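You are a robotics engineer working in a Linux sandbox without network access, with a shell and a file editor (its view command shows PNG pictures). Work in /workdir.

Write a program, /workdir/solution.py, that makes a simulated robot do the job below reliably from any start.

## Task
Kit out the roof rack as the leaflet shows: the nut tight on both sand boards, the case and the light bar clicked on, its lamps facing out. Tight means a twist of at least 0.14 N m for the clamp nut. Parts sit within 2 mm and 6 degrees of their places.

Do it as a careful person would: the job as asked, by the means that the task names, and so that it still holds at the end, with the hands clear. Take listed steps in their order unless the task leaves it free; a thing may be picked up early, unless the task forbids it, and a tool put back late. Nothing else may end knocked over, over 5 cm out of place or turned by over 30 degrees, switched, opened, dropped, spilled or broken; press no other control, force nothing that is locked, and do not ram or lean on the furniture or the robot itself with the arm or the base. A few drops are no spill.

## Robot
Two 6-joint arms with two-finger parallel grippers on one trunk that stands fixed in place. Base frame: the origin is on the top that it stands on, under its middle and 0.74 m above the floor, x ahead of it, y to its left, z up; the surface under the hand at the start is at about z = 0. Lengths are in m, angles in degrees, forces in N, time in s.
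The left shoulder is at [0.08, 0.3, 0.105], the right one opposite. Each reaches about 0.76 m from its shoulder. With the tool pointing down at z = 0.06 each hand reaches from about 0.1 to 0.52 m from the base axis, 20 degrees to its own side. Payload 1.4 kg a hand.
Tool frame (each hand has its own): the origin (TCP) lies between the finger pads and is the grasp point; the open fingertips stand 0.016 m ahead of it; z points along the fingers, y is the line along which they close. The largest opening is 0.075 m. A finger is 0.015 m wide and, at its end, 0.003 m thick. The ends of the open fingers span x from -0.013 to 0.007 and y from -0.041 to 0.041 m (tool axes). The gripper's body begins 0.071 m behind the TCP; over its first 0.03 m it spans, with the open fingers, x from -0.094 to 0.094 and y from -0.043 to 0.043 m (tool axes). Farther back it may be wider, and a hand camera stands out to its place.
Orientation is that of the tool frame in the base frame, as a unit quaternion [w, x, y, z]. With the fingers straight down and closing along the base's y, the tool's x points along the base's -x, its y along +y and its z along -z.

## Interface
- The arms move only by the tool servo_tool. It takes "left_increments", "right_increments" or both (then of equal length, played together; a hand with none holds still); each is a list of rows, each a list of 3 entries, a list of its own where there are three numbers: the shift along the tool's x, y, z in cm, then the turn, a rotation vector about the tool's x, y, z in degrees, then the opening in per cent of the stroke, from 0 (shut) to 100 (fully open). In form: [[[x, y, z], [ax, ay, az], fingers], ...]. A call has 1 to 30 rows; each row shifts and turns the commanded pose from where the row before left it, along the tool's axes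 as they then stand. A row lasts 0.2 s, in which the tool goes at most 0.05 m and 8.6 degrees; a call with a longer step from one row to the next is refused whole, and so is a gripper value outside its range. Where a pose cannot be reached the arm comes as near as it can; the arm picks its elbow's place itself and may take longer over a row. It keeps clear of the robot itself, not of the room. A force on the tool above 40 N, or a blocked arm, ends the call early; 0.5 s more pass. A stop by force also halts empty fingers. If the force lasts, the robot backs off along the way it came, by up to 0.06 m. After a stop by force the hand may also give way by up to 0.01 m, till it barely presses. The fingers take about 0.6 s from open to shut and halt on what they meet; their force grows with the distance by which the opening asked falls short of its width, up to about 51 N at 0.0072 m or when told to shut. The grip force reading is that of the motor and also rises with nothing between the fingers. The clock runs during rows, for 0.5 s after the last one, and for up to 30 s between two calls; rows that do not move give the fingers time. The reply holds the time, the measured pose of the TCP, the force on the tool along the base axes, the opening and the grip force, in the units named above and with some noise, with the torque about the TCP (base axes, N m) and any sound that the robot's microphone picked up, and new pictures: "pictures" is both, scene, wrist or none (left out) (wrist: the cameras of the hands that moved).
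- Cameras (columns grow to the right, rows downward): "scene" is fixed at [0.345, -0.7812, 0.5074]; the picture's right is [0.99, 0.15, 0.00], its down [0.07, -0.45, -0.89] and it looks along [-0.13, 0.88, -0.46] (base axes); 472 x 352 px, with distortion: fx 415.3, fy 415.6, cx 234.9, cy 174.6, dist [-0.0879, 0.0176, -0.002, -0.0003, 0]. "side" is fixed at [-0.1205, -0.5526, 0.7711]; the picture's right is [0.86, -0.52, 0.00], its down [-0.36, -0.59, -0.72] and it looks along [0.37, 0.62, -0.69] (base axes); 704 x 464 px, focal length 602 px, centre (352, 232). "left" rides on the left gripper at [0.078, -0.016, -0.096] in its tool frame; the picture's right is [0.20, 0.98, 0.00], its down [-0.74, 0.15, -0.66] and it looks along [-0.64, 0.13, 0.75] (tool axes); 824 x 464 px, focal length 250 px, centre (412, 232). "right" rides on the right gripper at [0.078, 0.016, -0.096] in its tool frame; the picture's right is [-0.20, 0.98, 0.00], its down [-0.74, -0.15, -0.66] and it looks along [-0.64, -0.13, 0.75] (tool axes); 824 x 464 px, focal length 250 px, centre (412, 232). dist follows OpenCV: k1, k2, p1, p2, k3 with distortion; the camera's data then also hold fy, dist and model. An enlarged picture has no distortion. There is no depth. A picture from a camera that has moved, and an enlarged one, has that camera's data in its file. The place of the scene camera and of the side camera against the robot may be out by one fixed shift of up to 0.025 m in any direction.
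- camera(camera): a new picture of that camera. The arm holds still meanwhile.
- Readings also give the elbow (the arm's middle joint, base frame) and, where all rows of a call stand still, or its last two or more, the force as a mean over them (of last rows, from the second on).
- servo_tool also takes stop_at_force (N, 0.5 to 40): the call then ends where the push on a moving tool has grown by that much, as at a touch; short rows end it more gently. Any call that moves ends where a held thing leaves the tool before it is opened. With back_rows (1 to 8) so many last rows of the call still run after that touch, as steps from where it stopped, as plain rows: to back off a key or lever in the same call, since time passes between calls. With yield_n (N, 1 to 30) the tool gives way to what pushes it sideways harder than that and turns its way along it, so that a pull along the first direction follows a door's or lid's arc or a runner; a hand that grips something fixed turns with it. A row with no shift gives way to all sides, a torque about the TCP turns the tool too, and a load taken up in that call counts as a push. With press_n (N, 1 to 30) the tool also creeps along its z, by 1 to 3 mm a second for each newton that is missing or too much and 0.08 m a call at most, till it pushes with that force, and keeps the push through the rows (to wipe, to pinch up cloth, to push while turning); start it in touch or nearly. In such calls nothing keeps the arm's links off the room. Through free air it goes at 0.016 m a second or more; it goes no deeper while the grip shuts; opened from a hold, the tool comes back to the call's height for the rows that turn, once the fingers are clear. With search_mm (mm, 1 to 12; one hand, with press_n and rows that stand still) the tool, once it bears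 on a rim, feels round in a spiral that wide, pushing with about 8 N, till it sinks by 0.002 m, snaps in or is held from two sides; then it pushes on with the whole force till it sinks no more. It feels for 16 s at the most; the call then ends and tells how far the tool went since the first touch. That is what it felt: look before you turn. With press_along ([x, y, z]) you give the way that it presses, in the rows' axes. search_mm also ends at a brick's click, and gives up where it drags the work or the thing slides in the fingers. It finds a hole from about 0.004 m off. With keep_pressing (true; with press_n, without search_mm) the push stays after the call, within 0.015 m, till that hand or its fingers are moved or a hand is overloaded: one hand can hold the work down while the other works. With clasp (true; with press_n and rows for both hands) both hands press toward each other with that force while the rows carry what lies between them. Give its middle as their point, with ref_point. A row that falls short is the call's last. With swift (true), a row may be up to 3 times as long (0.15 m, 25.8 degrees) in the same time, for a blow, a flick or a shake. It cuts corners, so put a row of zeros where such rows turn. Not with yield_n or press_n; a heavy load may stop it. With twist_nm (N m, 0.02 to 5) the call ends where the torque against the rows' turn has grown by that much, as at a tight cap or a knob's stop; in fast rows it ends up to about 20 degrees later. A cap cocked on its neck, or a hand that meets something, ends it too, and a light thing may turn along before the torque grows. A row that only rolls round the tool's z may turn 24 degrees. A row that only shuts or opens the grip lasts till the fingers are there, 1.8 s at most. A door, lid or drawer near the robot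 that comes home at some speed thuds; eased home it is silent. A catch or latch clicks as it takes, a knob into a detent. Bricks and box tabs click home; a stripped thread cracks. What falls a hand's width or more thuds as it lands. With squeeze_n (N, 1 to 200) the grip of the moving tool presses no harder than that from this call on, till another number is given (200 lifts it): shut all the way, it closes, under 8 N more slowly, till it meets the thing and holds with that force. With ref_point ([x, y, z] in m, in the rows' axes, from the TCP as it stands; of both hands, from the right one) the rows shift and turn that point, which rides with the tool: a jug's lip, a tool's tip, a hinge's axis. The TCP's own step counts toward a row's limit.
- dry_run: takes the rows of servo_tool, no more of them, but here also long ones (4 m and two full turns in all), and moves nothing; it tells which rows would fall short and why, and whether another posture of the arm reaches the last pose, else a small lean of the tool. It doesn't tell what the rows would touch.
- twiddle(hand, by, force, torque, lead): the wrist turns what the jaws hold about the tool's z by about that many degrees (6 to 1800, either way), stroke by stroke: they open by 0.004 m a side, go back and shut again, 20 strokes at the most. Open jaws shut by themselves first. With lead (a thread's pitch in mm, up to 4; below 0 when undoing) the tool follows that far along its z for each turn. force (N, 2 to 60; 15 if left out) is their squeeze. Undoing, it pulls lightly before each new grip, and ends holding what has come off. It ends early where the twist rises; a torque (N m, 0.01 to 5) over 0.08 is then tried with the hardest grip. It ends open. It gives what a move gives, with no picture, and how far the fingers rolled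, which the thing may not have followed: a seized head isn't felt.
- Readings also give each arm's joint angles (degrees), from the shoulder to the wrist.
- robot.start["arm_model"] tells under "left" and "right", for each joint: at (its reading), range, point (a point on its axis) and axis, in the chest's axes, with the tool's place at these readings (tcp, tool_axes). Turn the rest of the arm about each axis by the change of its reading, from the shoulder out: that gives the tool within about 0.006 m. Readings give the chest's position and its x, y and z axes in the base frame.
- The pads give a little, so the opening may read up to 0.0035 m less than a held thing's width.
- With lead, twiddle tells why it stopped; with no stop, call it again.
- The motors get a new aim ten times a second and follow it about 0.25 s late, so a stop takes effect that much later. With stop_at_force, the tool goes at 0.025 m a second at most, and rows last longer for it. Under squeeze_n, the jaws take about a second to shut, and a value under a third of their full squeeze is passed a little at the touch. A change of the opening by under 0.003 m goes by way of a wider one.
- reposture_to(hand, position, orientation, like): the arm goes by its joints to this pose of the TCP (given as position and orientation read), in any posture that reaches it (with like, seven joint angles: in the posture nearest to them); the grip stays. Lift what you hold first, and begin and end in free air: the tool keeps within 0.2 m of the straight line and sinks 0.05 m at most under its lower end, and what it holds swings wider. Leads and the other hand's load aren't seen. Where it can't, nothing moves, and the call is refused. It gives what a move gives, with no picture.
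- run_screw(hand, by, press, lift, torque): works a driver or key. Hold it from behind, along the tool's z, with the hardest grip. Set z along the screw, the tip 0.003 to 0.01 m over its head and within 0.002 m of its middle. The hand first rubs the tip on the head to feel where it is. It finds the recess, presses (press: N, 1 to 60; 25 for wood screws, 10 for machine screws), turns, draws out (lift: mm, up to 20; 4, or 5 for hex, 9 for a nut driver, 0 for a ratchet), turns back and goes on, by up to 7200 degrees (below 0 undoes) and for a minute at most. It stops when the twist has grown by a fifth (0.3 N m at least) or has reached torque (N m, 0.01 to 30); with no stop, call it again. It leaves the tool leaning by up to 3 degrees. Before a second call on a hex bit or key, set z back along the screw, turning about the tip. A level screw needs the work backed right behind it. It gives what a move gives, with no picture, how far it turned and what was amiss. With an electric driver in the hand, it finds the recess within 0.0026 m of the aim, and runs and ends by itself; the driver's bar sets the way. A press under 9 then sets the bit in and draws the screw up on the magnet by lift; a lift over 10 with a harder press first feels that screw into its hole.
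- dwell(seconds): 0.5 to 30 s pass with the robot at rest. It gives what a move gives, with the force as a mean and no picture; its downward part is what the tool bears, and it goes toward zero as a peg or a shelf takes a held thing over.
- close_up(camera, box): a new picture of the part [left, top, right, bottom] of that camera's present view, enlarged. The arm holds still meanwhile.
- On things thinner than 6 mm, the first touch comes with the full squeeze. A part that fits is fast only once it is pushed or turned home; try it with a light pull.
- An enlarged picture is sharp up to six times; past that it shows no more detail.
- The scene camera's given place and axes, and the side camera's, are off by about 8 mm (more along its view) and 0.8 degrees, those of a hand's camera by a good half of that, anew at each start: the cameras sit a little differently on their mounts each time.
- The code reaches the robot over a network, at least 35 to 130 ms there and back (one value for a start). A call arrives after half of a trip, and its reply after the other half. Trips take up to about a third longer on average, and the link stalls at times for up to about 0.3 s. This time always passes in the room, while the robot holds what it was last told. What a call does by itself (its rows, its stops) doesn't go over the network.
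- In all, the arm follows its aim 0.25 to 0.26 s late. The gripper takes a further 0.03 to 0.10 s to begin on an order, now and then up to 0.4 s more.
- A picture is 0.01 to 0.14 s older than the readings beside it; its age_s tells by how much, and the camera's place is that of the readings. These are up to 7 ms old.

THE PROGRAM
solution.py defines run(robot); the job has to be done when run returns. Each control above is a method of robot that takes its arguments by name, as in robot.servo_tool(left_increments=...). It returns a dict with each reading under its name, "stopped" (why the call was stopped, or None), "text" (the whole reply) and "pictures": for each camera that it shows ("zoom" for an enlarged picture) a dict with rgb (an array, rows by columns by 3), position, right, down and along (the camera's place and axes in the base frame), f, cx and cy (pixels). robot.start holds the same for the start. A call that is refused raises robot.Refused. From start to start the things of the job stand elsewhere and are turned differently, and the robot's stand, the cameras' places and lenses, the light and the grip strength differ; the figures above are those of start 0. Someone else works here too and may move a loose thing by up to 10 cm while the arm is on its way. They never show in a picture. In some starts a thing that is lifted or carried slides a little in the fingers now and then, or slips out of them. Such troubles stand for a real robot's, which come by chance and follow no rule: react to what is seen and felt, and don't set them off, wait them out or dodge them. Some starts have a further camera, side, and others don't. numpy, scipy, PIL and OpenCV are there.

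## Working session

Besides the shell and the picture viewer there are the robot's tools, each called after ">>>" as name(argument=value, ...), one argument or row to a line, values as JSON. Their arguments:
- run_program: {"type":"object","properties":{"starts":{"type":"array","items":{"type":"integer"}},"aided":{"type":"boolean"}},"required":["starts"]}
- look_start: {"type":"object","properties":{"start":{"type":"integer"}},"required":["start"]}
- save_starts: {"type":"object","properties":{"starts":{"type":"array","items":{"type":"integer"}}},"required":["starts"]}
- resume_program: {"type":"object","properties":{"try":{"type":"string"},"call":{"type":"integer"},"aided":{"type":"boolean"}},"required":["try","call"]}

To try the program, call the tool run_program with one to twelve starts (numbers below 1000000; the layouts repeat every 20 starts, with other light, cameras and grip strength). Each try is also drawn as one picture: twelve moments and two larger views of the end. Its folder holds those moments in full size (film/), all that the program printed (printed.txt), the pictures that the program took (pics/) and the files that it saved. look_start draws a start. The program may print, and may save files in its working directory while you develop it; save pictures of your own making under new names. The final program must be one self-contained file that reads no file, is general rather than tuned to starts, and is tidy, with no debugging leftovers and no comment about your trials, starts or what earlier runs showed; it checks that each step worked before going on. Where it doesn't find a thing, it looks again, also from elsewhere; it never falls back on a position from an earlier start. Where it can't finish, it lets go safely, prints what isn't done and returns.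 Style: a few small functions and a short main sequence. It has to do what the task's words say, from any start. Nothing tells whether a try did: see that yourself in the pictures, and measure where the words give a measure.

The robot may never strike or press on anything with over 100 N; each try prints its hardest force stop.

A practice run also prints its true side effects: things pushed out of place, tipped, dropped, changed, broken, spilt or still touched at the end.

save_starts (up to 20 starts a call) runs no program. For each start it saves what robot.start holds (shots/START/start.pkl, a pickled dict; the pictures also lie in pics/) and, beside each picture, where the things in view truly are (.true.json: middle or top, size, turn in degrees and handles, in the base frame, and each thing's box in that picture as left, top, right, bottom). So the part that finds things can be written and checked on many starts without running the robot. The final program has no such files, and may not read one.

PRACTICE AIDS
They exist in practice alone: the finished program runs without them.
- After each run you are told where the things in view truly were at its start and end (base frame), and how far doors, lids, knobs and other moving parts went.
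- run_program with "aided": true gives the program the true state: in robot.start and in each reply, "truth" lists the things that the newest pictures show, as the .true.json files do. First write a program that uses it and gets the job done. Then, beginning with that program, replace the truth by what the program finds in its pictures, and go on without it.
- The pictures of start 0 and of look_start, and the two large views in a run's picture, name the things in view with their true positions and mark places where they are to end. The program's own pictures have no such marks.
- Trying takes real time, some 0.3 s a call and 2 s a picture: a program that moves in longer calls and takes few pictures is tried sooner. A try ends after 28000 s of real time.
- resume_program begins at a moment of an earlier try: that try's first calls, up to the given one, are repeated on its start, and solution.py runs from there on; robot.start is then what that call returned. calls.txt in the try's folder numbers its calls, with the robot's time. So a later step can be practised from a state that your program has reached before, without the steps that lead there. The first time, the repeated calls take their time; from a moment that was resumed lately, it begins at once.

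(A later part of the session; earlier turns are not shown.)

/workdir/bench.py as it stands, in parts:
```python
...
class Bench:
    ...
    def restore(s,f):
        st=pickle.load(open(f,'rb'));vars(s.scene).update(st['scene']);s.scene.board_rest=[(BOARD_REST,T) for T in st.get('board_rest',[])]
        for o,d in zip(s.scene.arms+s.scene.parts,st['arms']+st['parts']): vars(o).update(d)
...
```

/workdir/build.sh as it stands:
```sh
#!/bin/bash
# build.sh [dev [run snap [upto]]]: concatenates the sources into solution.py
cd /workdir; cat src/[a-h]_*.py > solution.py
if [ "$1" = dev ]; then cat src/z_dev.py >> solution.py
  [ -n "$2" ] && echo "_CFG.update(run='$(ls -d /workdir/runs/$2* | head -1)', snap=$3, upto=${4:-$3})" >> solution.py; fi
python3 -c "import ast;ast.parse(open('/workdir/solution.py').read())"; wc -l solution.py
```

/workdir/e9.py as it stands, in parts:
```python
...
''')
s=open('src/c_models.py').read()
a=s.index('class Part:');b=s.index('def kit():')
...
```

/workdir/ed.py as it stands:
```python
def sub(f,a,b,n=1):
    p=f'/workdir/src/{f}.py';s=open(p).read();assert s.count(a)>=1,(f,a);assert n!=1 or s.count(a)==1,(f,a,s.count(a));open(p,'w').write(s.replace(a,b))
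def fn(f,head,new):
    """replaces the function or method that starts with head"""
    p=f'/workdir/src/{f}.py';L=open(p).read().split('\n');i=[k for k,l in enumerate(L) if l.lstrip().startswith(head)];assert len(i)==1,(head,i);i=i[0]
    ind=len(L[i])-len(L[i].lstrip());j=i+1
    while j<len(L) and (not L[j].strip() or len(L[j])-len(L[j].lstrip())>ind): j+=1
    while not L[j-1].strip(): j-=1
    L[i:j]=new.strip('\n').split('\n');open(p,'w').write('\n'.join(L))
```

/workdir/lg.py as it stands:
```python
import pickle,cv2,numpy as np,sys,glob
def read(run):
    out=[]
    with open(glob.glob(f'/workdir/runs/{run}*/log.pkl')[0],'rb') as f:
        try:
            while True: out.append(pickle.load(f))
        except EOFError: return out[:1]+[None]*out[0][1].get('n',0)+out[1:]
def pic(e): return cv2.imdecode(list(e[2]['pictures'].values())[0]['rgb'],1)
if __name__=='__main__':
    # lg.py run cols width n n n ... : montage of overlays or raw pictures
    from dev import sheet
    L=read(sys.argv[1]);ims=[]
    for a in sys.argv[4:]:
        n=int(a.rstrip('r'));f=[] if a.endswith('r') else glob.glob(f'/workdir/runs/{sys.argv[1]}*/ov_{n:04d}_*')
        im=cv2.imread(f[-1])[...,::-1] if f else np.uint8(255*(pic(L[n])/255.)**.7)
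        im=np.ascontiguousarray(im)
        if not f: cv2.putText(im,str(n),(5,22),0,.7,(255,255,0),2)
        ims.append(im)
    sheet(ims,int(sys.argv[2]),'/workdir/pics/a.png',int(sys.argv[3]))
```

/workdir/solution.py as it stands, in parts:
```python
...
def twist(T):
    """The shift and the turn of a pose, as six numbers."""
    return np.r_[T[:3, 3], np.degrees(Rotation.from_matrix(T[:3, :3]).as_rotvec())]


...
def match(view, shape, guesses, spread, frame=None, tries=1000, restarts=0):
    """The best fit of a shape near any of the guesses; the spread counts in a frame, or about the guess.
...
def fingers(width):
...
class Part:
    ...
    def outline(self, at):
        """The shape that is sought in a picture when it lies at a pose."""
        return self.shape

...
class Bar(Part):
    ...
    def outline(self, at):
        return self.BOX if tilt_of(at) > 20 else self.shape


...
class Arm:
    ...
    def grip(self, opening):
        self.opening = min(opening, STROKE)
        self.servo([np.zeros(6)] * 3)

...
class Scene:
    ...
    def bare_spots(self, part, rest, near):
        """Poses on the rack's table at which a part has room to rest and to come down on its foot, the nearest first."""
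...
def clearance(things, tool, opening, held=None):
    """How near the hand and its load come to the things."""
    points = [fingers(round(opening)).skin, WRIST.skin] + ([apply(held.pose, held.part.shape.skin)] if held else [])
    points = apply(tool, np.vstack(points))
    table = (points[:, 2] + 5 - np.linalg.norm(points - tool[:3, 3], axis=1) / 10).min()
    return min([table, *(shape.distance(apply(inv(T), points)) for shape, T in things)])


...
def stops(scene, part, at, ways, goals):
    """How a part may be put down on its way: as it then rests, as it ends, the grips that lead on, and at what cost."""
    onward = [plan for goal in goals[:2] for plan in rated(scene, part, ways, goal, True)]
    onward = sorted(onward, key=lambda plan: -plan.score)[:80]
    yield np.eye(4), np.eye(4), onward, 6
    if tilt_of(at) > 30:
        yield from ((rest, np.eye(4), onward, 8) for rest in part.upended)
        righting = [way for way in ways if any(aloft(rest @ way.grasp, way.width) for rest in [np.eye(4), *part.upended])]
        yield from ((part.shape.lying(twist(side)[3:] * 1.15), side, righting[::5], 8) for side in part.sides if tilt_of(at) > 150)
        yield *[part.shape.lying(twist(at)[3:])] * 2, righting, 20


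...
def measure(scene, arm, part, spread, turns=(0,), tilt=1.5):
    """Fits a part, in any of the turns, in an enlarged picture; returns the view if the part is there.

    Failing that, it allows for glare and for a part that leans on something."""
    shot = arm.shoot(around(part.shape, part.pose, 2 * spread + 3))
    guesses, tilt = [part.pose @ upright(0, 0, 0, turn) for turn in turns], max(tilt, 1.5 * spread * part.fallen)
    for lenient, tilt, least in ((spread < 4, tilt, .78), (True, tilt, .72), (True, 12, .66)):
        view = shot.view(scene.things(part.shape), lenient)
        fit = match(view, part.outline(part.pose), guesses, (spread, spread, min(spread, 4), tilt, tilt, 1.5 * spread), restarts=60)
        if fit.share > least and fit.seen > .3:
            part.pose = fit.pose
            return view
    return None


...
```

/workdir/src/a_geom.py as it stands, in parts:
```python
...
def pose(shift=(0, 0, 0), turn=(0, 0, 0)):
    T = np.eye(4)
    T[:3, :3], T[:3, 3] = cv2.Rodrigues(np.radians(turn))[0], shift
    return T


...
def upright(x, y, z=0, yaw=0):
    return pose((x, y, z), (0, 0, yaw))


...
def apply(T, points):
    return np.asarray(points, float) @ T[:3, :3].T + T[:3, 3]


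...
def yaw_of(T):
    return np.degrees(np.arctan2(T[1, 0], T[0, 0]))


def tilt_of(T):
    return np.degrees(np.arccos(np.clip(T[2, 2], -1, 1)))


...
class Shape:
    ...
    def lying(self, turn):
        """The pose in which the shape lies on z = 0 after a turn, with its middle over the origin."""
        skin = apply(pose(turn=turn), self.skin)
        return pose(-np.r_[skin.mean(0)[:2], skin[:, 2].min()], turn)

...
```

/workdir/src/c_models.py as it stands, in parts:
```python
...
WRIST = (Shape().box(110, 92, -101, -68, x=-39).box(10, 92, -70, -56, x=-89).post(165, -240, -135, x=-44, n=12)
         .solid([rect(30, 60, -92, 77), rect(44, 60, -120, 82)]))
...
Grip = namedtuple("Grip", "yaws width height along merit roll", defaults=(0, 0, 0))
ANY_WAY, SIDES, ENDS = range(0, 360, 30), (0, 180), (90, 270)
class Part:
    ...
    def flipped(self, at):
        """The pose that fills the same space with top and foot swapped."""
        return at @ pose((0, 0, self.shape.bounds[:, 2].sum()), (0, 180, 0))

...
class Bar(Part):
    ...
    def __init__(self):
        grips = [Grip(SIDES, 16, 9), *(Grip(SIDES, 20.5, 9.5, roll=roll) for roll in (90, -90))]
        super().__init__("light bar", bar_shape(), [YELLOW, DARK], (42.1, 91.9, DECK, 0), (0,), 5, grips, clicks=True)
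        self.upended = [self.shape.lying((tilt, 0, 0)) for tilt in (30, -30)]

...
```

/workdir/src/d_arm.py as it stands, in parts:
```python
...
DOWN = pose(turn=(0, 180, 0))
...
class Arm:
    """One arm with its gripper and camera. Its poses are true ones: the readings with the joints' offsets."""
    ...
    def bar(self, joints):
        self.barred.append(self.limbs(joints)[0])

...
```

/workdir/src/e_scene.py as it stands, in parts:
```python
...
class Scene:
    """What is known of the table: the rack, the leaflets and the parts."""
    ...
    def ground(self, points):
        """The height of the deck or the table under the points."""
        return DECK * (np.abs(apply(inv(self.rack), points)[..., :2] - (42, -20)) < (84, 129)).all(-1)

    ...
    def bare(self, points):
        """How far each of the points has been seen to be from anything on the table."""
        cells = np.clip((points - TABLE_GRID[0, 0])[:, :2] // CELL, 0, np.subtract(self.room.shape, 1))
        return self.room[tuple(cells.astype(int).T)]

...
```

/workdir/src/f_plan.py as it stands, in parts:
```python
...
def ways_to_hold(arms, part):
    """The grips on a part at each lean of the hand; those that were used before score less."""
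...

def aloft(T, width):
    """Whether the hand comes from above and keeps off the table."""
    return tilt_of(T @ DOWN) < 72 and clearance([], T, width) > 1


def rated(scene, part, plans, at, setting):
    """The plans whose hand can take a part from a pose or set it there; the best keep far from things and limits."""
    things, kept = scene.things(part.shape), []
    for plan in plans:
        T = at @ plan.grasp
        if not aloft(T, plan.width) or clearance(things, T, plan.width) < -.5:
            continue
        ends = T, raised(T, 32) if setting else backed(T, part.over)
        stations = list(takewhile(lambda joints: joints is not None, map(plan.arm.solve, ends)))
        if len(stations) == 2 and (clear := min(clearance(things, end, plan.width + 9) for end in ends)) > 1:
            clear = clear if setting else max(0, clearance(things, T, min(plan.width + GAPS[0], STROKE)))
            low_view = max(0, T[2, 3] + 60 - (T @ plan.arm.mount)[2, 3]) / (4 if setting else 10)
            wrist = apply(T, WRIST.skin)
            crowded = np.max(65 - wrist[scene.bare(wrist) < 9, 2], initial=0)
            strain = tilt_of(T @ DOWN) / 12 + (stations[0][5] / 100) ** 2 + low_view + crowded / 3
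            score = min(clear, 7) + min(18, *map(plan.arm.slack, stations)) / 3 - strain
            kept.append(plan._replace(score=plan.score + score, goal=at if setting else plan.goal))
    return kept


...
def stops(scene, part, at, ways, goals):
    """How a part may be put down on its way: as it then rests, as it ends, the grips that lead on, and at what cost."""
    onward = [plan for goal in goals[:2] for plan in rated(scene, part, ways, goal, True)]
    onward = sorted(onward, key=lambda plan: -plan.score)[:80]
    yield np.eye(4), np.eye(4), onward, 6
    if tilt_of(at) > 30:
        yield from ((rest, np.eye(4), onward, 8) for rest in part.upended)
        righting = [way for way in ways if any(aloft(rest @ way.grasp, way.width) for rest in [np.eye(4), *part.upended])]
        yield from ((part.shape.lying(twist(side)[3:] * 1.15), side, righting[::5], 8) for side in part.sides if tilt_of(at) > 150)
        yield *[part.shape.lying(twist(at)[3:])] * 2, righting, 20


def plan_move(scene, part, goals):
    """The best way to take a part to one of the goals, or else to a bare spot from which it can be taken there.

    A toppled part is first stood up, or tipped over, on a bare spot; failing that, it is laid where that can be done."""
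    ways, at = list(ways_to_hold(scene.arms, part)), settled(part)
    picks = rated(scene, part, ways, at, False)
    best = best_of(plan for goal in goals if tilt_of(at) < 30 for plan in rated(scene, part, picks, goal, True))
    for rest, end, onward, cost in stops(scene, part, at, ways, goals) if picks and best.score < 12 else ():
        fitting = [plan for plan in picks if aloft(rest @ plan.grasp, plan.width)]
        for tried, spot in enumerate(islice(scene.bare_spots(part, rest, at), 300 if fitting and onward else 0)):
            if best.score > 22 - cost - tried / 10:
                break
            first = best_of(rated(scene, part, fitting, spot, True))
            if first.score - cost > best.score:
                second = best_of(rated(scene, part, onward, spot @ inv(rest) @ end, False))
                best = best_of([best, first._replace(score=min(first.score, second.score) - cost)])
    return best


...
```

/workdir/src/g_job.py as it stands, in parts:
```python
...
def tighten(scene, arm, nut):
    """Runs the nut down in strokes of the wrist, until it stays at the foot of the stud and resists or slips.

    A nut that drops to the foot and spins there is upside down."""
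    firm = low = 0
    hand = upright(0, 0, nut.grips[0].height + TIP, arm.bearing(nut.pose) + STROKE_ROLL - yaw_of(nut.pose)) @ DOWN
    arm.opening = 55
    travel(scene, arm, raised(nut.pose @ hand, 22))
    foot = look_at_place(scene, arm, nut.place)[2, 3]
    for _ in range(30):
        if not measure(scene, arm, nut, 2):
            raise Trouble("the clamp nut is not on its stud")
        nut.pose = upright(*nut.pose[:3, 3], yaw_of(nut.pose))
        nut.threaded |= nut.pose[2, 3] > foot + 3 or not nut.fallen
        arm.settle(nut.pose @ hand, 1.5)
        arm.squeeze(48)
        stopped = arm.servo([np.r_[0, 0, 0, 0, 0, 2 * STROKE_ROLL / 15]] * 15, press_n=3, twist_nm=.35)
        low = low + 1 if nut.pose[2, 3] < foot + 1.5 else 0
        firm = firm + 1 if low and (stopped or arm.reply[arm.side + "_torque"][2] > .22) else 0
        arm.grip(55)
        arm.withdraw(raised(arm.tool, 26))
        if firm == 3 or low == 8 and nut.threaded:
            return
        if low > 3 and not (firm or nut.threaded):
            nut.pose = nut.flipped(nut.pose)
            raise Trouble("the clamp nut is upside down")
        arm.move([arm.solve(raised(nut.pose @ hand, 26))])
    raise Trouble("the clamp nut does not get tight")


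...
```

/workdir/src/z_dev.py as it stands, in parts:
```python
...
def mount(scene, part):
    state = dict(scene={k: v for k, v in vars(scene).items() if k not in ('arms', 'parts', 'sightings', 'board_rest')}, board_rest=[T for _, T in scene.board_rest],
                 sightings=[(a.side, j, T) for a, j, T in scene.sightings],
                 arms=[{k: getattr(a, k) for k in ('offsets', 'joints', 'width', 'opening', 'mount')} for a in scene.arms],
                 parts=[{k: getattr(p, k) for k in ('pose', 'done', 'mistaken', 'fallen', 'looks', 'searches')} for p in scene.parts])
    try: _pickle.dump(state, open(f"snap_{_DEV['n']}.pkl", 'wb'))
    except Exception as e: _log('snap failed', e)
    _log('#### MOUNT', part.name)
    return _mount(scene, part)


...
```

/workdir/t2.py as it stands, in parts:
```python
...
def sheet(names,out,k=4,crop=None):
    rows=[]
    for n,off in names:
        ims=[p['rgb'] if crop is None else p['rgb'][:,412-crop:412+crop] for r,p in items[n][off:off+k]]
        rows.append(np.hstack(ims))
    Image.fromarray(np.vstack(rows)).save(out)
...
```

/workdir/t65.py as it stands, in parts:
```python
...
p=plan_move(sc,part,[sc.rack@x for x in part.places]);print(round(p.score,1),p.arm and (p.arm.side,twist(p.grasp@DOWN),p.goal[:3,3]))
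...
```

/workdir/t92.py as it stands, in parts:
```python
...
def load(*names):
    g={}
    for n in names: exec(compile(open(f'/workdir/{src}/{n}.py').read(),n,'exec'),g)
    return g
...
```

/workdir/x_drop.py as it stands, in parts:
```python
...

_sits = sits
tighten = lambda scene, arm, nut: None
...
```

```bash
cd /workdir && python3 - <<'E'
from ed import *
sub('f_plan','''            crowded = np.max(65 - wrist[scene.bare(wrist) < 9, 2], initial=0)
            strain = tilt_of(T @ DOWN) / 12 + (stations[0][5] / 100) ** 2 + low_view + crowded / 3
''','''            crowded = np.max(65 - wrist[(scene.bare(wrist) < 9) & (scene.ground(wrist) == 0), 2], initial=0)
            strain = tilt_of(T @ DOWN) / 12 + (stations[0][5] / 100) ** 2 + low_view + crowded / (1 if setting else 3)
''')
sub('z_dev',"('pose', 'done', 'mistaken', 'fallen', 'looks', 'searches')","('pose', 'done', 'mistaken', 'fallen', 'looks', 'searches', 'last', 'threaded')")
E
cat > t83.py <<'E'
from bench import *
import sys
for run in sys.argv[1:]:
    snap=sorted(int(f.split('_')[-1][:-4]) for f in glob.glob(f'runs/{run}/snap_*'))[0]
    class R: start=pickle.load(open(f"/workdir/shots/{int(run[-2:])%20}/start.pkl",'rb'))
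    B=Bench.__new__(Bench);B.scene=sc=Scene([Arm(R,'right'),Arm(R,'left')]);B.restore(f'runs/{run}/snap_{snap}.pkl');nut,bar=sc.parts[2:4]
    for b in sc.parts[:2]: b.pose=sc.rack@b.place;b.done=True
    def show(part,tag,T):
        old=part.pose;part.pose=T;part.fallen=True;t=time.time();p=plan_move(sc,part,[sc.rack@q for q in part.places]);part.pose=old
        print(run[-2:],tag,T[:2,3],'%.1f %.1fs'%(p.score,time.time()-t),p.arm and (p.arm.side,'pick tilt',round(tilt_of(T@p.grasp@DOWN)),'put',round(tilt_of(p.goal@p.grasp@DOWN)),'y',round((p.goal@p.grasp)[2,1],2),p.goal[:2,3],round(tilt_of(p.goal))),flush=True)
    show(nut,'stud',nut.flipped(sc.rack@nut.place))
    for yaw in (0,100,200): show(nut,'rim',upright(*nut.pose[:2,3],0,yaw)@nut.sides[0])
    for side in bar.sides: show(bar,'bar',upright(*bar.pose[:2,3],0,yaw_of(bar.pose))@side)
E
export OMP_NUM_THREADS=1; (timeout 400 python3 t92.py src > o1.txt 2>&1 &); timeout 400 python3 t83.py 035_start63 035_start64 035_start70 035_start73;  diff <(cut -d'|' -f1 o2.txt) <(cut -d'|' -f1 o1.txt)
```

```text
63 stud [291.7  38.6] -7.9 97.9s ('left', 'pick tilt', 60, 'put', 16, 'y', np.float64(-0.0), array([158. ,  54.3]), 103)
63 rim [207.4 106.2] 8.7 7.5s ('right', 'pick tilt', 30, 'put', 20, 'y', np.float64(0.0), array([190.7, -82.1]), 40)
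63 rim [201.6  99.3] -8.8 30.5s ('left', 'pick tilt', 15, 'put', 15, 'y', np.float64(-0.0), array([160. , -42.5]), 90)
63 rim [209.4  94.8] 8.5 11.2s ('left', 'pick tilt', 30, 'put', 20, 'y', np.float64(0.0), array([158. , 128.2]), 40)
63 bar [445.6 199.7] -7.0 5.1s ('left', 'pick tilt', 0, 'put', 0, 'y', np.float64(0.0), array([410.2, 322.7]), 90)
63 bar [426.9 189.4] -7.0 5.2s ('left', 'pick tilt', 0, 'put', 0, 'y', np.float64(-0.0), array([409.8, 301.3]), 90)
64 stud [290.7  38.7] -11.7 98.2s ('left', 'pick tilt', 60, 'put', 16, 'y', np.float64(-0.0), array([158. ,  18.3]), 103)
64 rim [133.3 172.4] 9.6 9.4s ('left', 'pick tilt', 30, 'put', 20, 'y', np.float64(-0.0), array([158. , -44.2]), 40)
64 rim [127.5 165.5] 5.9 6.6s ('left', 'pick tilt', 15, 'put', 35, 'y', np.float64(0.0), array([154.7, 493.9]), 40)
64 rim [135.3 160.9] -8.8 13.7s ('right', 'pick tilt', 15, 'put', 15, 'y', np.float64(0.0), array([160. ,  54.5]), 90)
64 bar [457.3 186.1] -7.0 4.1s ('left', 'pick tilt', 0, 'put', 0, 'y', np.float64(0.0), array([168. ,  27.7]), 90)
64 bar [437.2 178.7] -7.0 4.0s ('left', 'pick tilt', 0, 'put', 0, 'y', np.float64(-0.0), array([148. ,  20.3]), 90)
70 stud [297.   38.6] -12.0 84.4s ('left', 'pick tilt', 60, 'put', 16, 'y', np.float64(-0.0), array([199. , 129.1]), 103)
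70 rim [353.8 297.7] 4.8 10.3s ('left', 'pick tilt', 15, 'put', 35, 'y', np.float64(0.0), array([154.7, 493.9]), 40)
80c80
< 7 red_jerry_c left 22 [0, 4, 36, -17, 17, 89] rack 
---
> 7 red_jerry_c right 0 [0, 0, 36, 0, 0, 90] ASIDE 
177c177
< 1 cool_box right 34 [-6, 0, 32, -53, 0, 172] rack 
---
> 1 cool_box right 30 [-5, 0, 32, -47, 0, 174] rack 
```

```bash
cd /workdir && cat > t93.py <<'E'
from bench import *
import sys
for run in sys.argv[1:]:
    snap=sorted(int(f.split('_')[-1][:-4]) for f in glob.glob(f'runs/{run}/snap_*'))[0]
    class R: start=pickle.load(open(f"/workdir/shots/{int(run[-2:])%20}/start.pkl",'rb'))
    B=Bench.__new__(Bench);B.scene=sc=Scene([Arm(R,'right'),Arm(R,'left')]);B.restore(f'runs/{run}/snap_{snap}.pkl');nut,bar=sc.parts[2:4]
    for b in sc.parts[:2]: b.pose=sc.rack@b.place;b.done=True
    nut.pose=at=nut.flipped(sc.rack@nut.place);nut.fallen=True
    ways=list(ways_to_hold(sc.arms,nut));picks=rated(sc,nut,ways,at,False)
    rest=nut.shape.lying((103.5,0,0))
    best={}
    for p in picks:
        k=round(tilt_of(at@p.grasp@DOWN));ok=aloft(rest@p.grasp,p.width)
        best.setdefault(k,[]).append((round(p.score,1),p.arm.side[0],round(tilt_of(rest@p.grasp@DOWN)) if ok else None))
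    for k in sorted(best): print(k,len(best[k]),max(best[k],key=lambda e:e[0]),sorted([e for e in best[k] if e[2] is not None])[::-1][:4])
E
OMP_NUM_THREADS=1 timeout 200 python3 t93.py 035_start63 035_start70 | sed 's/np.float64//g'; grep -h "TOPPLE clamp\|RESULT clamp" runs/037*/log.txt | cut -c1-200
```

```text
0 16 ((10.9), 'l', None) []
12 25 ((9.9), 'r', None) []
22 22 ((8.8), 'r', None) []
30 20 ((6.6), 'r', None) []
34 19 ((5.5), 'r', None) [((3.0), 'l', 48)]
38 19 ((4.8), 'r', None) [((0.2), 'l', 45)]
43 18 ((4.5), 'r', None) [((2.8), 'l', 33), ((-3.3), 'l', 42)]
46 17 ((2.0), 'r', None) [((1.9), 'l', 30), ((-5.4), 'l', 40)]
60 6 ((-3.2), 'r', None) [((-9.9), 'l', 16), ((-15.3), 'l', 32)]
0 16 ((10.4), 'l', None) []
12 25 ((9.9), 'r', None) []
22 23 ((8.8), 'l', None) []
30 19 ((6.6), 'l', None) []
34 19 ((5.4), 'l', None) [((3.0), 'l', 48)]
38 18 ((4.8), 'r', None) [((0.2), 'l', 45)]
43 18 ((4.5), 'r', None) [((2.8), 'l', 33), ((-3.2), 'l', 42)]
46 17 ((1.9), 'r', None) [((1.9), 'l', 30), ((-5.4), 'l', 40)]
60 5 ((-3.3), 'l', None) [((-10.0), 'l', 16), ((-15.4), 'l', 32)]
[91|320s] TOPPLE clamp nut 0 -inf None
[97|329s] TOPPLE clamp nut 0 -inf None
[88|321s] TOPPLE clamp nut 1 2.0836786501653357 ('left', array([  0.6,   7.3,  -6.4, -97.1, 105.9,  38.2]), array([374. , 209.7,  12.1, 103. ,   0. ,   0. ]))
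[90|297s] TOPPLE clamp nut 0 -inf None
[96|306s] TOPPLE clamp nut 0 -inf None
[88|281s] TOPPLE clamp nut 0 -inf None
[93|290s] TOPPLE clamp nut 0 -inf None
[88|299s] TOPPLE clamp nut 1 4.5749591013973525 ('left', array([  -0.2,    7.3,   -6.4, -103.7,  100.9,   40.9]), array([374. , 137.7,  12.1, 103. ,   0. ,   0. ]))
[268|561s] RESULT clamp nut 90 (268, array([336., 128.,  10.]), -120.0, 90)
[90|291s] TOPPLE clamp nut 4 -4.094460038766826 ('left', array([  -0.3,    6. ,   -6.9, -104.5, -110.6,  -31.9]), array([ 158. , -114.3,   12.1,  103. ,    0. ,    0. ]))
[110|322s] TOPPLE clamp nut 0 -inf None
[90|298s] TOPPLE clamp nut 1 -6.333121732435918 ('left', array([  2.1,   7.4,  -6.1, -83.7, 111.2,  35.5]), array([410. , 414.3,  12.1,   0. , 140.9, 112.1]))
[274|566s] RESULT clamp nut 90 (274, array([415., 421.,  10.]), 120.0, 90)
[90|336s] TOPPLE clamp nut 1 -10.360026551724214 ('left', array([  -1.4,    5.8,   -6.9,  -93.8, -118.1,  -28.7]), array([225. ,  98.9,  12.1,  92.3,  53.3,  42.4]))
[272|618s] RESULT clamp nut 90 (272, array([189.,  98.,  10.]), 60.0, 90)
[89|290s] TOPPLE clamp nut 0 -inf None
[95|298s] TOPPLE clamp nut 0 -inf None
[90|275s] TOPPLE clamp nut 2 6.798336846162304 ('left', array([  -1. ,    7.6,   -6.1, -107.4,   94.4,   45.6]), array([225. ,  21.1,  12.1,  59.2, 102.5,  81.5]))
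[99|289s] TOPPLE clamp nut 0 -inf None
[88|333s] TOPPLE clamp nut 2 -3.5551416088339316 ('left', array([   1.3,    5.8,   -6.9, -121. ,  -96.3,  -37. ]), array([441. , 206.9,  12.1,  92.3,  53.3,  42.4]))
[105|357s] TOPPLE clamp nut 0 -inf None
[90|284s] TOPPLE clamp nut 0 -inf None
[95|289s] TOPPLE clamp nut 0 -inf None
```

```bash
cd /workdir && python3 - <<'E'
from ed import *
sub('g_job','''        if firm == 3 or low == 8 and nut.threaded:
            return
''','''        if firm == 3 or low == 8 and nut.threaded:
            return print("The clamp nut is down and " + ("withstands over 0.2 N m." if firm else "slips in the fingers."))
''')
E
./build.sh && awk 'length>125' solution.py | wc -l; awk '{print length}' solution.py | sort -n | tail -3; python3 -m pyflakes solution.py 2>&1 | head
```

```text
1620 solution.py
2
125
131
132
python3.13: No module named pyflakes
```

```bash
cd /workdir && python3 - <<'E'
from ed import *
sub('g_job','''            return print("The clamp nut is down and " + ("withstands over 0.2 N m." if firm else "slips in the fingers."))
''','''            print("The clamp nut is down and", "withstands a twist of 0.2 N m." if firm else "slips in the full grip.")
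            return
''')
sub('g_job','''        fit = match(view, part.outline(part.pose), guesses, (spread, spread, min(spread, 4), tilt, tilt, 1.5 * spread), restarts=60)
''','''        spreads = spread, spread, min(spread, 4), tilt, tilt, 1.5 * spread
        fit = match(view, part.outline(part.pose), guesses, spreads, restarts=60)
''')
sub('f_plan','''        yield from ((part.shape.lying(twist(side)[3:] * 1.15), side, righting[::5], 8) for side in part.sides if tilt_of(at) > 150)
''','''        for side in part.sides if tilt_of(at) > 150 else ():
            yield part.shape.lying(twist(side)[3:] * 1.15), side, righting[::5], 8
''')
E
./build.sh; awk 'length>125' solution.py
```

```text
1623 solution.py
```

>>> run_program(
  starts=[112,113,127],
  aided=false,
)

```text
start 112: the program ran to its end; ended at 1199 s after 709 calls; force stops 0; side effects: none; picture: runs/038_start112/film.png
truly, at the start (base frame, m): sand board middle [0.255, 0.419, 0.017], turned -21.0 degrees; sand board middle [0.234, 0.365, 0.017], turned -21.0 degrees; model jerry can middle [0.06, -0.113, 0.024], turned 6.0 degrees; model jerry can middle [0.46, 0.063, 0.024], turned 150.0 degrees; model extinguisher middle [0.286, -0.202, 0.022], turned -175.0 degrees; model cool box middle [0.406, -0.27, 0.016], turned -158.0 degrees; clamp nut middle [0.234, 0.275, 0.006], turned 57.0 degrees; model cargo case middle [0.461, -0.121, 0.015], turned 1.0 degrees; light bar middle [0.465, 0.222, 0.011], turned 155.0 degrees; board rest middle [0.244, 0.392, 0.007], turned -21.0 degrees; spur gear middle [0.351, 0.522, 0.02], turned -90.0 degrees; roof rack leaflet middle [0.62, 0.146, 0.133], turned -91.0 degrees; output gear middle [0.275, 0.522, 0.027], turned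 -90.0 degrees; gear block middle [0.313, 0.56, 0.006], turned -90.0 degrees; input gear middle [0.351, 0.598, 0.032], turned -90.0 degrees; idler gear middle [0.275, 0.598, 0.027], turned -90.0 degrees
truly, at the end (base frame, m): sand board middle [0.288, 0.136, 0.037], turned -91.0 degrees; sand board middle [0.288, 0.136, 0.043], turned -91.0 degrees; model jerry can middle [0.28, 0.022, 0.053], turned -90.0 degrees; model jerry can middle [0.324, 0.022, 0.053], turned -90.0 degrees; model extinguisher middle [0.378, 0.017, 0.051], turned -91.0 degrees; model cool box middle [0.366, 0.079, 0.045], turned -90.0 degrees; clamp nut middle [0.288, 0.135, 0.052], turned -67.0 degrees; model cargo case middle [0.366, 0.16, 0.044], turned -90.0 degrees; light bar middle [0.33, 0.227, 0.04], turned -90.0 degrees; output gear middle [0.275, 0.522, 0.027], turned -90.0 degrees; idler gear middle [0.275, 0.598, 0.027], turned -90.0 degrees; gear block middle [0.313, 0.56, 0.006], turned -90.0 degrees; spur gear middle [0.351, 0.522, 0.02], turned -90.0 degrees; input gear middle [0.351, 0.598, 0.032], turned -90.0 degrees; board rest middle [0.244, 0.392, 0.007], turned -21.0 degrees; orange t-shirt middle [0.2, -0.653, 0.026]
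The clamp nut is down and withstands a twist of 0.2 N m.
the cargo case is no longer there
The rack is kitted out.

start 113: the program ran to its end; ended at 941 s after 625 calls; force stops 0; side effects: none; picture: runs/038_start113/film.png
truly, at the start (base frame, m): sand board middle [0.288, 0.18, 0.017], turned 16.0 degrees; sand board middle [0.304, 0.124, 0.017], turned 16.0 degrees; model jerry can middle [0.162, -0.158, 0.024], turned 168.0 degrees; model jerry can middle [0.393, -0.449, 0.024], turned -69.0 degrees; model extinguisher middle [0.182, -0.211, 0.022], turned 130.0 degrees; model cool box middle [0.214, -0.311, 0.016], turned -108.0 degrees; clamp nut middle [0.451, -0.115, 0.006], turned -148.0 degrees; model cargo case middle [0.409, -0.305, 0.015], turned -84.0 degrees; light bar middle [0.464, 0.082, 0.011], turned 169.0 degrees; spur gear middle [0.351, 0.322, 0.02], turned -90.0 degrees; input gear middle [0.351, 0.398, 0.032], turned -90.0 degrees; gear block middle [0.313, 0.36, 0.006], turned -90.0 degrees; output gear middle [0.275, 0.322, 0.027], turned -90.0 degrees; thumb nut middle [0.423, 0.43, 0.006], turned -90.0 degrees; idler gear middle [0.275, 0.398, 0.027], turned -90.0 degrees; board rest middle [0.296, 0.152, 0.007], turned 16.0 degrees
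truly, at the end (base frame, m): sand board middle [0.289, -0.064, 0.037], turned -90.0 degrees; sand board middle [0.289, -0.064, 0.043], turned -90.0 degrees; model jerry can middle [0.28, -0.179, 0.053], turned -90.0 degrees; model jerry can middle [0.324, -0.179, 0.053], turned -90.0 degrees; model extinguisher middle [0.378, -0.183, 0.051], turned -89.0 degrees; model cool box middle [0.366, -0.121, 0.045], turned -90.0 degrees; clamp nut middle [0.288, -0.065, 0.052], turned 57.0 degrees; model cargo case middle [0.366, -0.04, 0.044], turned 90.0 degrees; light bar middle [0.33, 0.027, 0.04], turned -90.0 degrees; idler gear middle [0.275, 0.398, 0.027], turned -90.0 degrees; input gear middle [0.351, 0.398, 0.032], turned -90.0 degrees; gear block middle [0.313, 0.36, 0.006], turned -90.0 degrees; top plate middle [0.405, 0.56, 0.005], turned -87.0 degrees; output gear middle [0.275, 0.322, 0.027], turned -90.0 degrees; thumb nut middle [0.423, 0.43, 0.006], turned -90.0 degrees; spur gear middle [0.351, 0.322, 0.02], turned -90.0 degrees
The clamp nut is down and withstands a twist of 0.2 N m.
The rack is kitted out.

start 127: the program ran to its end; ended at 1018 s after 664 calls; force stops 0; side effects: none; picture: runs/038_start127/film.png
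truly, at the start (base frame, m): sand board middle [0.202, 0.172, 0.017], turned -12.0 degrees; sand board middle [0.19, 0.115, 0.017], turned -12.0 degrees; model jerry can middle [0.141, -0.077, 0.024], turned 109.0 degrees; model jerry can middle [0.395, -0.291, 0.024], turned 94.0 degrees; model extinguisher middle [0.149, -0.18, 0.022], turned -163.0 degrees; model cool box middle [0.317, -0.318, 0.016], turned -2.0 degrees; clamp nut middle [0.159, 0.043, 0.006], turned -121.0 degrees; model cargo case middle [0.354, -0.415, 0.015], turned 89.0 degrees; light bar middle [0.478, 0.266, 0.011], turned 145.0 degrees; spur gear middle [0.351, 0.322, 0.02], turned -90.0 degrees; input gear middle [0.351, 0.398, 0.032], turned -90.0 degrees; gear block middle [0.313, 0.36, 0.006], turned -90.0 degrees; output gear middle [0.275, 0.322, 0.027], turned -90.0 degrees; thumb nut middle [0.423, 0.43, 0.006], turned -90.0 degrees; idler gear middle [0.275, 0.398, 0.027], turned -90.0 degrees; board rest middle [0.196, 0.143, 0.007], turned -12.0 degrees
truly, at the end (base frame, m): sand board middle [0.289, -0.065, 0.043], turned -90.0 degrees; sand board middle [0.289, -0.065, 0.037], turned 90.0 degrees; model jerry can middle [0.28, -0.179, 0.053], turned -90.0 degrees; model jerry can middle [0.324, -0.179, 0.053], turned -90.0 degrees; model extinguisher middle [0.378, -0.183, 0.051], turned -91.0 degrees; model cool box middle [0.366, -0.121, 0.045], turned 90.0 degrees; clamp nut middle [0.288, -0.065, 0.052], turned 122.0 degrees; model cargo case middle [0.366, -0.04, 0.044], turned -90.0 degrees; light bar middle [0.33, 0.027, 0.04], turned -90.0 degrees; idler gear middle [0.275, 0.398, 0.027], turned -90.0 degrees; input gear middle [0.351, 0.398, 0.032],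 turned -90.0 degrees; gear block middle [0.313, 0.36, 0.006], turned -90.0 degrees; top plate middle [0.405, 0.56, 0.005], turned -87.0 degrees; output gear middle [0.275, 0.322, 0.027], turned -90.0 degrees; thumb nut middle [0.423, 0.43, 0.006], turned -90.0 degrees; spur gear middle [0.351, 0.322, 0.02], turned -90.0 degrees
The clamp nut is down and withstands a twist of 0.2 N m.
The rack is kitted out.
```

```bash
cd /workdir && cp solution.py old/solution_038.py && cp -r src old/src_038
cat > build.sh <<'E'
#!/bin/bash
# build.sh [dev [run snap [upto]]]: concatenates the sources into solution.py
cd /workdir; cat src/[a-h]_*.py > solution.py
if [ "$1" = dev ]; then echo "exec(open('/workdir/src/z_dev.py').read())" >> solution.py
  [ -n "$2" ] && echo "_CFG.update(run='$(ls -d /workdir/runs/$2* | head -1)', snap=$3, upto=${4:-$3})" >> solution.py; fi
python3 -c "import ast;ast.parse(open('/workdir/solution.py').read())"; wc -l solution.py
E
cat > mk.sh <<'E'
#!/bin/bash
# mk.sh RUN SNAP "cfg": dev build with the drop harness, resumed from a snapshot
cd /workdir; if [ "$1" = - ]; then ./build.sh dev; else ./build.sh dev $1 $2; fi; echo "exec(open('/workdir/x_drop.py').read())" >> solution.py; echo "_CFG.update($3)" >> solution.py
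E
python3 - <<'E'
s=open('/workdir/x_drop.py').read()
s=s[:s.index('_sits = sits')]
open('/workdir/x_drop.py','w').write(s)
E
cat >> t93.py <<'E'
    fitting=[p for p in picks if aloft(rest@p.grasp,p.width)]
    res={}
    for tried,spot in enumerate(islice(sc.bare_spots(nut,rest,at),150)):
        for p in rated(sc,nut,fitting,spot,True):
            k=(round(tilt_of(at@p.grasp@DOWN)),round(tilt_of(rest@p.grasp@DOWN)))
            res.setdefault(k,[]).append((round(p.score,1),tried))
    for k in res: print(k,len(res[k]),max(res[k]))
    for p in fitting: print(round(p.score,1),twist(p.grasp@DOWN),'cam over tcp pick/put',[round((T@p.grasp@p.arm.mount)[2,3]-(T@p.grasp)[2,3]) for T in (at,rest)],'clear',round(clearance([],rest@p.grasp,p.width+9),1))
E
OMP_NUM_THREADS=1 timeout 300 python3 t93.py 035_start63 | sed 's/np.float64//g' | tail -n +10
```

```text
(60, 16) 42 ((1.4), 39)
(60, 32) 17 ((-12.2), 38)
(46, 30) 14 ((9.4), 39)
(43, 33) 9 ((10.1), 54)
3.0 [  -3.     5.2   -6.9  -74.5 -129.   -22.8] cam over tcp pick/put [121, 12] clear -0.6
0.2 [  -3.3    5.7   -6.7  -72.6 -125.7  -25. ] cam over tcp pick/put [122, 20] clear -0.4
-3.3 [  -3.6    6.3   -6.4  -70.1 -121.5  -27.6] cam over tcp pick/put [121, 28] clear -0.2
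-5.4 [  -3.8    6.7   -6.1  -68.7 -119.   -29.2] cam over tcp pick/put [121, 34] clear -0.0
-9.9 [ -0.    9.3  -4.6 -90.7  90.7  52.4] cam over tcp pick/put [-20, 112] clear 8.2
1.9 [  -0.     7.7   -6.1 -100.2  100.2   42.5] cam over tcp pick/put [10, 120] clear 7.2
2.8 [  -0.     7.3   -6.4 -102.1  102.1   40.2] cam over tcp pick/put [16, 121] clear 7.0
-15.3 [  4.6   8.   -4.6 -61.8 107.1  35.7] cam over tcp pick/put [-20, 90] clear 1.3
```

```bash
cd /workdir && python3 - <<'E'
from ed import *
sub('f_plan',"side, righting[::5], 8","side, righting, 8")
sub('f_plan','''        fitting = [plan for plan in picks if aloft(rest @ plan.grasp, plan.width)]
''','''        fitting, onward = from_above(picks, rest), from_above(onward, end)
''')
sub('f_plan','''        righting = [way for way in ways if any(aloft(rest @ way.grasp, way.width) for rest in [np.eye(4), *part.upended])]
''','''        righting = [way for rest in [np.eye(4), *part.upended] for way in from_above(ways, rest)]
''')
fn('f_plan','def aloft','''
def from_above(plans, at):
    """The plans whose hand comes from above and keeps off the table, with the part at a pose."""
    return [plan for plan in plans if tilt_of((T := at @ plan.grasp) @ DOWN) < 72 and clearance([], T, plan.width + 4) > 1]
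''')
sub('f_plan','''    for plan in plans:
        T = at @ plan.grasp
        if not aloft(T, plan.width) or clearance(things, T, plan.width) < -.5:
''','''    for plan in from_above(plans, at):
        T = at @ plan.grasp
        if clearance(things, T, plan.width) < -.5:
''')
E
sed -i 's/from_above(picks/aloft(picks/; s/from_above(onward/aloft(onward/; s/from_above(ways/aloft(ways/; s/def from_above(plans/def aloft(plans/; s/from_above(plans, at)/aloft(plans, at)/' src/f_plan.py; sed -i 's/plan.width + 4) > 1\]/plan.width + 9) > 1]/' src/f_plan.py; grep -n "aloft\|from_above" src/*.py
export OMP_NUM_THREADS=1; (timeout 280 python3 t83.py 035_start63 035_start64 035_start65 > o1.txt 2>&1 &); timeout 280 python3 t83.py 035_start70 035_start73 035_start74 > o2.txt; cat o1.txt o2.txt | sed 's/np.float64//g; s/array//g'
```

```text
src/b_vision.py:60:    def from_above(self, grid=TABLE_GRID):
src/e_scene.py:34:            for plan, shown in (shot.view(self.things()).from_above() for shot in shots):
src/e_scene.py:84:            plan, shown = view.from_above(grid)
src/f_plan.py:96:def aloft(plans, at):
src/f_plan.py:104:    for plan in aloft(plans, at):
src/f_plan.py:138:        righting = [way for rest in [np.eye(4), *part.upended] for way in aloft(ways, rest)]
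src/f_plan.py:152:        fitting, onward = aloft(picks, rest), aloft(onward, end)
63 stud [291.7  38.6] 2.1 11.5s ('left', 'pick tilt', 43, 'put', 34, 'y', (-0.0), ([374. , 209.7]), 103)
63 rim [207.4 106.2] 8.7 10.0s ('right', 'pick tilt', 30, 'put', 20, 'y', (0.0), ([190.7, -82.1]), 40)
63 rim [201.6  99.3] -8.8 29.3s ('left', 'pick tilt', 15, 'put', 15, 'y', (-0.0), ([160. , -42.5]), 90)
63 rim [209.4  94.8] 8.5 7.5s ('left', 'pick tilt', 30, 'put', 20, 'y', (0.0), ([158. , 128.2]), 40)
63 bar [445.6 199.7] -7.0 3.2s ('left', 'pick tilt', 0, 'put', 0, 'y', (0.0), ([410.2, 322.7]), 90)
63 bar [426.9 189.4] -inf 0.7s None
64 stud [290.7  38.7] 0.8 12.7s ('left', 'pick tilt', 46, 'put', 31, 'y', (-0.0), ([158. ,  90.3]), 103)
64 rim [133.3 172.4] 9.6 11.9s ('left', 'pick tilt', 30, 'put', 20, 'y', (-0.0), ([158. , -44.2]), 40)
64 rim [127.5 165.5] 5.9 7.5s ('left', 'pick tilt', 15, 'put', 35, 'y', (0.0), ([154.7, 493.9]), 40)
64 rim [135.3 160.9] -8.8 14.3s ('right', 'pick tilt', 15, 'put', 15, 'y', (0.0), ([160. ,  54.5]), 90)
64 bar [457.3 186.1] -7.0 3.6s ('left', 'pick tilt', 0, 'put', 0, 'y', (0.0), ([168. ,  27.7]), 90)
64 bar [437.2 178.7] -inf 0.6s None
65 stud [ 290.8 -262.5] -1.3 13.8s ('left', 'pick tilt', 46, 'put', 31, 'y', (-0.0), ([271. , -45.1]), 103)
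65 rim [376.9 -66.3] 10.8 5.8s ('right', 'pick tilt', 15, 'put', 35, 'y', (0.0), ([370.7, -46.1]), 40)
65 rim [371.1 -73.2] -8.8 24.5s ('right', 'pick tilt', 0, 'put', 0, 'y', (-0.0), ([305.8, -16.5]), 90)
65 rim [379.  -77.7] 9.7 10.0s ('left', 'pick tilt', 15, 'put', 35, 'y', (0.0), ([406.7, -13.9]), 40)
65 bar [429.6  38.1] -7.0 4.0s ('left', 'pick tilt', 12, 'put', 12, 'y', (-0.0), ([309.9,  -4.8]), 90)
70 stud [297.   38.6] -6.7 12.2s ('left', 'pick tilt', 60, 'put', 16, 'y', (-0.0), ([338. , 234.3]), 103)
70 rim [353.8 297.7] 4.8 13.2s ('left', 'pick tilt', 15, 'put', 35, 'y', (0.0), ([154.7, 493.9]), 40)
70 rim [348.  290.8] 0.1 12.9s ('left', 'pick tilt', 15, 'put', 35, 'y', (-0.0), ([158. , -80.2]), 40)
70 rim [355.8 286.3] 5.3 13.2s ('left', 'pick tilt', 15, 'put', 35, 'y', (0.0), ([154.7, 493.9]), 40)
70 bar [440.1 268.2] -7.0 3.3s ('left', 'pick tilt', 0, 'put', 0, 'y', (0.0), ([147.5, 529.7]), 90)
70 bar [426.6 251.6] -inf 0.6s None
73 stud [293.8 -66.7] 3.2 10.1s ('left', 'pick tilt', 43, 'put', 34, 'y', (-0.0), ([410. , 101.7]), 103)
73 rim [ 456.3 -115.8] 9.3 9.4s ('right', 'pick tilt', 15, 'put', 35, 'y', (0.0), ([ 302. , -303.8]), 40)
73 rim [ 450.5 -122.7] -8.8 13.2s ('right', 'pick tilt', 0, 'put', 0, 'y', (0.0), ([ 262.2, -331.5]), 90)
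73 rim [ 458.4 -127.2] 7.2 9.1s ('right', 'pick tilt', 15, 'put', 35, 'y', (0.0), ([ 302. , -339.8]), 40)
73 bar [482.1  74.9] -7.0 7.9s ('left', 'pick tilt', 12, 'put', 12, 'y', (-0.0), ([168.5,  58. ]), 90)
73 bar [461.1  78.9] -inf 0.8s None
74 stud [239.4  37. ] 4.5 9.0s ('left', 'pick tilt', 43, 'put', 34, 'y', (-0.0), ([374. , 209.7]), 103)
74 rim [170.6 171.3] 0.8 10.4s ('right', 'pick tilt', 30, 'put', 20, 'y', (0.0), ([154.7,  97.9]), 40)
74 rim [164.8 164.4] -4.8 23.6s ('left', 'pick tilt', 15, 'put', 35, 'y', (-0.0), ([154.7,  97.9]), 40)
74 rim [172.6 159.8] -8.8 18.4s ('left', 'pick tilt', 0, 'put', 0, 'y', (-0.0), ([415.8, 239. ]), 90)
74 bar [504.9 236. ] -7.0 3.3s ('left', 'pick tilt', 22, 'put', 22, 'y', (-0.0), ([446.5, 286.7]), 90)
74 bar [503.9 214.6] -inf 0.7s None
```

```bash
cd /workdir && python3 - <<'E'
from ed import *
sub('c_models',"*(Grip(SIDES, 20.5, 9.5, roll=roll) for roll in (90, -90))]","Grip(SIDES, 20.5, 9.5, roll=90), Grip(SIDES, 20.5, 10.7, roll=-90)]")
E
sed -i 's/^    show(nut/    pass#show(nut/; s/^    for yaw in/    pass#for yaw in/' t83.py
export OMP_NUM_THREADS=1; (timeout 280 python3 t92.py src > o1.txt 2>&1 &); timeout 280 python3 t83.py 035_start63 035_start70 035_start73 035_start74 | sed 's/np.float64//g; s/array//g';  timeout 200 python3 t92.py old/src_038 > o2.txt;  diff <(cut -d'|' -f1 o2.txt) <(cut -d'|' -f1 o1.txt) | head -20; ./mk.sh - 0 "p=1,parts=4,only='nut',tries=10,more=['light bar']"
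```

```text
63 bar [445.6 199.7] -7.0 4.1s ('left', 'pick tilt', 0, 'put', 0, 'y', (0.0), ([410.2, 322.7]), 90)
63 bar [426.9 189.4] -7.0 4.4s ('left', 'pick tilt', 0, 'put', 0, 'y', (-0.0), ([409.8, 301.3]), 90)
70 bar [440.1 268.2] -7.0 4.2s ('left', 'pick tilt', 0, 'put', 0, 'y', (0.0), ([147.5, 529.7]), 90)
70 bar [426.6 251.6] -7.0 3.2s ('left', 'pick tilt', 0, 'put', 0, 'y', (-0.0), ([168.5, 526.3]), 90)
73 bar [482.1  74.9] -7.0 7.4s ('left', 'pick tilt', 12, 'put', 12, 'y', (-0.0), ([168.5,  58. ]), 90)
73 bar [461.1  78.9] -7.0 7.2s ('left', 'pick tilt', 12, 'put', 12, 'y', (0.0), ([147.5,  62. ]), 90)
74 bar [504.9 236. ] -7.0 2.4s ('left', 'pick tilt', 22, 'put', 22, 'y', (-0.0), ([446.5, 286.7]), 90)
74 bar [503.9 214.6] -7.0 2.8s ('left', 'pick tilt', 22, 'put', 22, 'y', (0.0), ([445.5, 265.3]), 90)
92a93,119
> 4 clamp_nut left 0 [0, 0, 19, 0, 0, -120] rack 
> 4 light_bar left 0 [0, 0, 25, 0, 0, 0] rack 
> 4 cargo_case right 21 [4, 0, 29, 34, 0, 177] rack 
> 4 cool_box right 34 [0, -6, 32, 27, 27, -87] ASIDE 
> 4 green_jerry right 12 [-2, 0, 36, 0, -12, 0] rack 
> 4 red_jerry_c right 1 [0, 0, 36, 0, 0, 0] rack 
> 4 extinguishe right 0 [0, 0, 34, 0, 0, 30] rack 
> 3 first_sand_ left 1 [0, 0, 13, 0, 0, 0] rack 
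> 3 second_sand left 1 [0, 0, 13, 0, 0, 0] rack 
> 3 clamp_nut left 0 [0, 0, 19, 0, 0, -90] rack 
> 3 light_bar left 0 [0, 0, 25, 0, 0, 0] rack 
> 3 cargo_case right 22 [-4, 0, 29, 0, -22, 0] rack 
> 3 cool_box NONE 
> 3 green_jerry right 0 [0, 0, 36, 0, 0, -90] rack 
> 3 red_jerry_c right 0 [0, 0, 36, 0, 0, 0] rack 
> 3 extinguishe right 0 [0, 0, 34, 0, 0, 30] rack 
> 15 first_sand_ NONE 
> 15 second_sand left 12 [-2, 0, 13, 0, -12, 0] rack 
> 15 clamp_nut left 12 [-2, 1, 19, -3, -12, -30] rack 
1624 solution.py
```

```bash
cd /workdir && cat > t94.py <<'E'
from bench import *
import sys
ims=[]
for run in sys.argv[1:]:
    snap=sorted(int(f.split('_')[-1][:-4]) for f in glob.glob(f'runs/{run}/snap_*'))[0]
    class R: start=pickle.load(open(f"/workdir/shots/{int(run[-2:])%20}/start.pkl",'rb'))
    B=Bench.__new__(Bench);B.scene=sc=Scene([Arm(R,'right'),Arm(R,'left')]);B.restore(f'runs/{run}/snap_{snap}.pkl');nut,bar=sc.parts[2:4]
    for b in sc.parts[:3]: b.pose=sc.rack@b.place;b.done=True
    bar.pose=at=upright(*bar.pose[:2,3],0,yaw_of(bar.pose))@bar.sides[0];bar.fallen=True
    ways=list(ways_to_hold(sc.arms,bar));picks=rated(sc,bar,ways,at,False);res=[]
    for rest in bar.upended:
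        fitting=aloft(picks,rest)
        for tried,spot in enumerate(islice(sc.bare_spots(bar,rest,at),600 if fitting else 0)):
            for p in rated(sc,bar,fitting,spot,True):
                w=apply(spot@p.grasp,WRIST.skin);cr=np.max(65 - w[(sc.bare(w) < 9) & (sc.ground(w) == 0), 2], initial=0)
                res.append((round(p.score,1),tried,round(cr),round(w[:,2].min()),p.arm.side,spot[:2,3].round().tolist(),w))
        print(len(fitting),fitting and tried)
    res.sort(key=lambda r:-r[0]);print(run,len(res),[r[:-1] for r in res[:3]])
    im=np.dstack([np.uint8(np.where(sc.room<9,0,np.clip(100+sc.room*5,0,255)))]*3).copy()
    for r in res[:1]:
        for q in r[-1][r[-1][:,2]<65]: im[int((q[0]+130)/2),int((q[1]+660)/2)]=(255,0,0)
    ims.append(im[::-1,::-1])
sheet(ims,2,'pics/a.png')
E
OMP_NUM_THREADS=1 timeout 280 python3 t94.py 035_start63 035_start70 035_start73 035_start74 | sed 's/np.float64//g; s/array//g'
```

```text
1 160
0 []
035_start63 0 []
1 127
0 []
035_start70 4 [((-14.9), 75, 28, 10, 'left', [266.0, -370.0]), ((-24.2), 64, 39, 10, 'left', [266.0, -334.0]), ((-34.1), 0, 49, 10, 'left', [374.0, 206.0])]
2 189
0 []
035_start73 13 [((-29.5), 41, 31, 10, 'left', [158.0, -46.0]), ((-32.2), 35, 41, 10, 'left', [158.0, -10.0]), ((-38.8), 1, 49, 10, 'left', [444.0, 205.0])]
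0 []
0 []
035_start74 0 []
```

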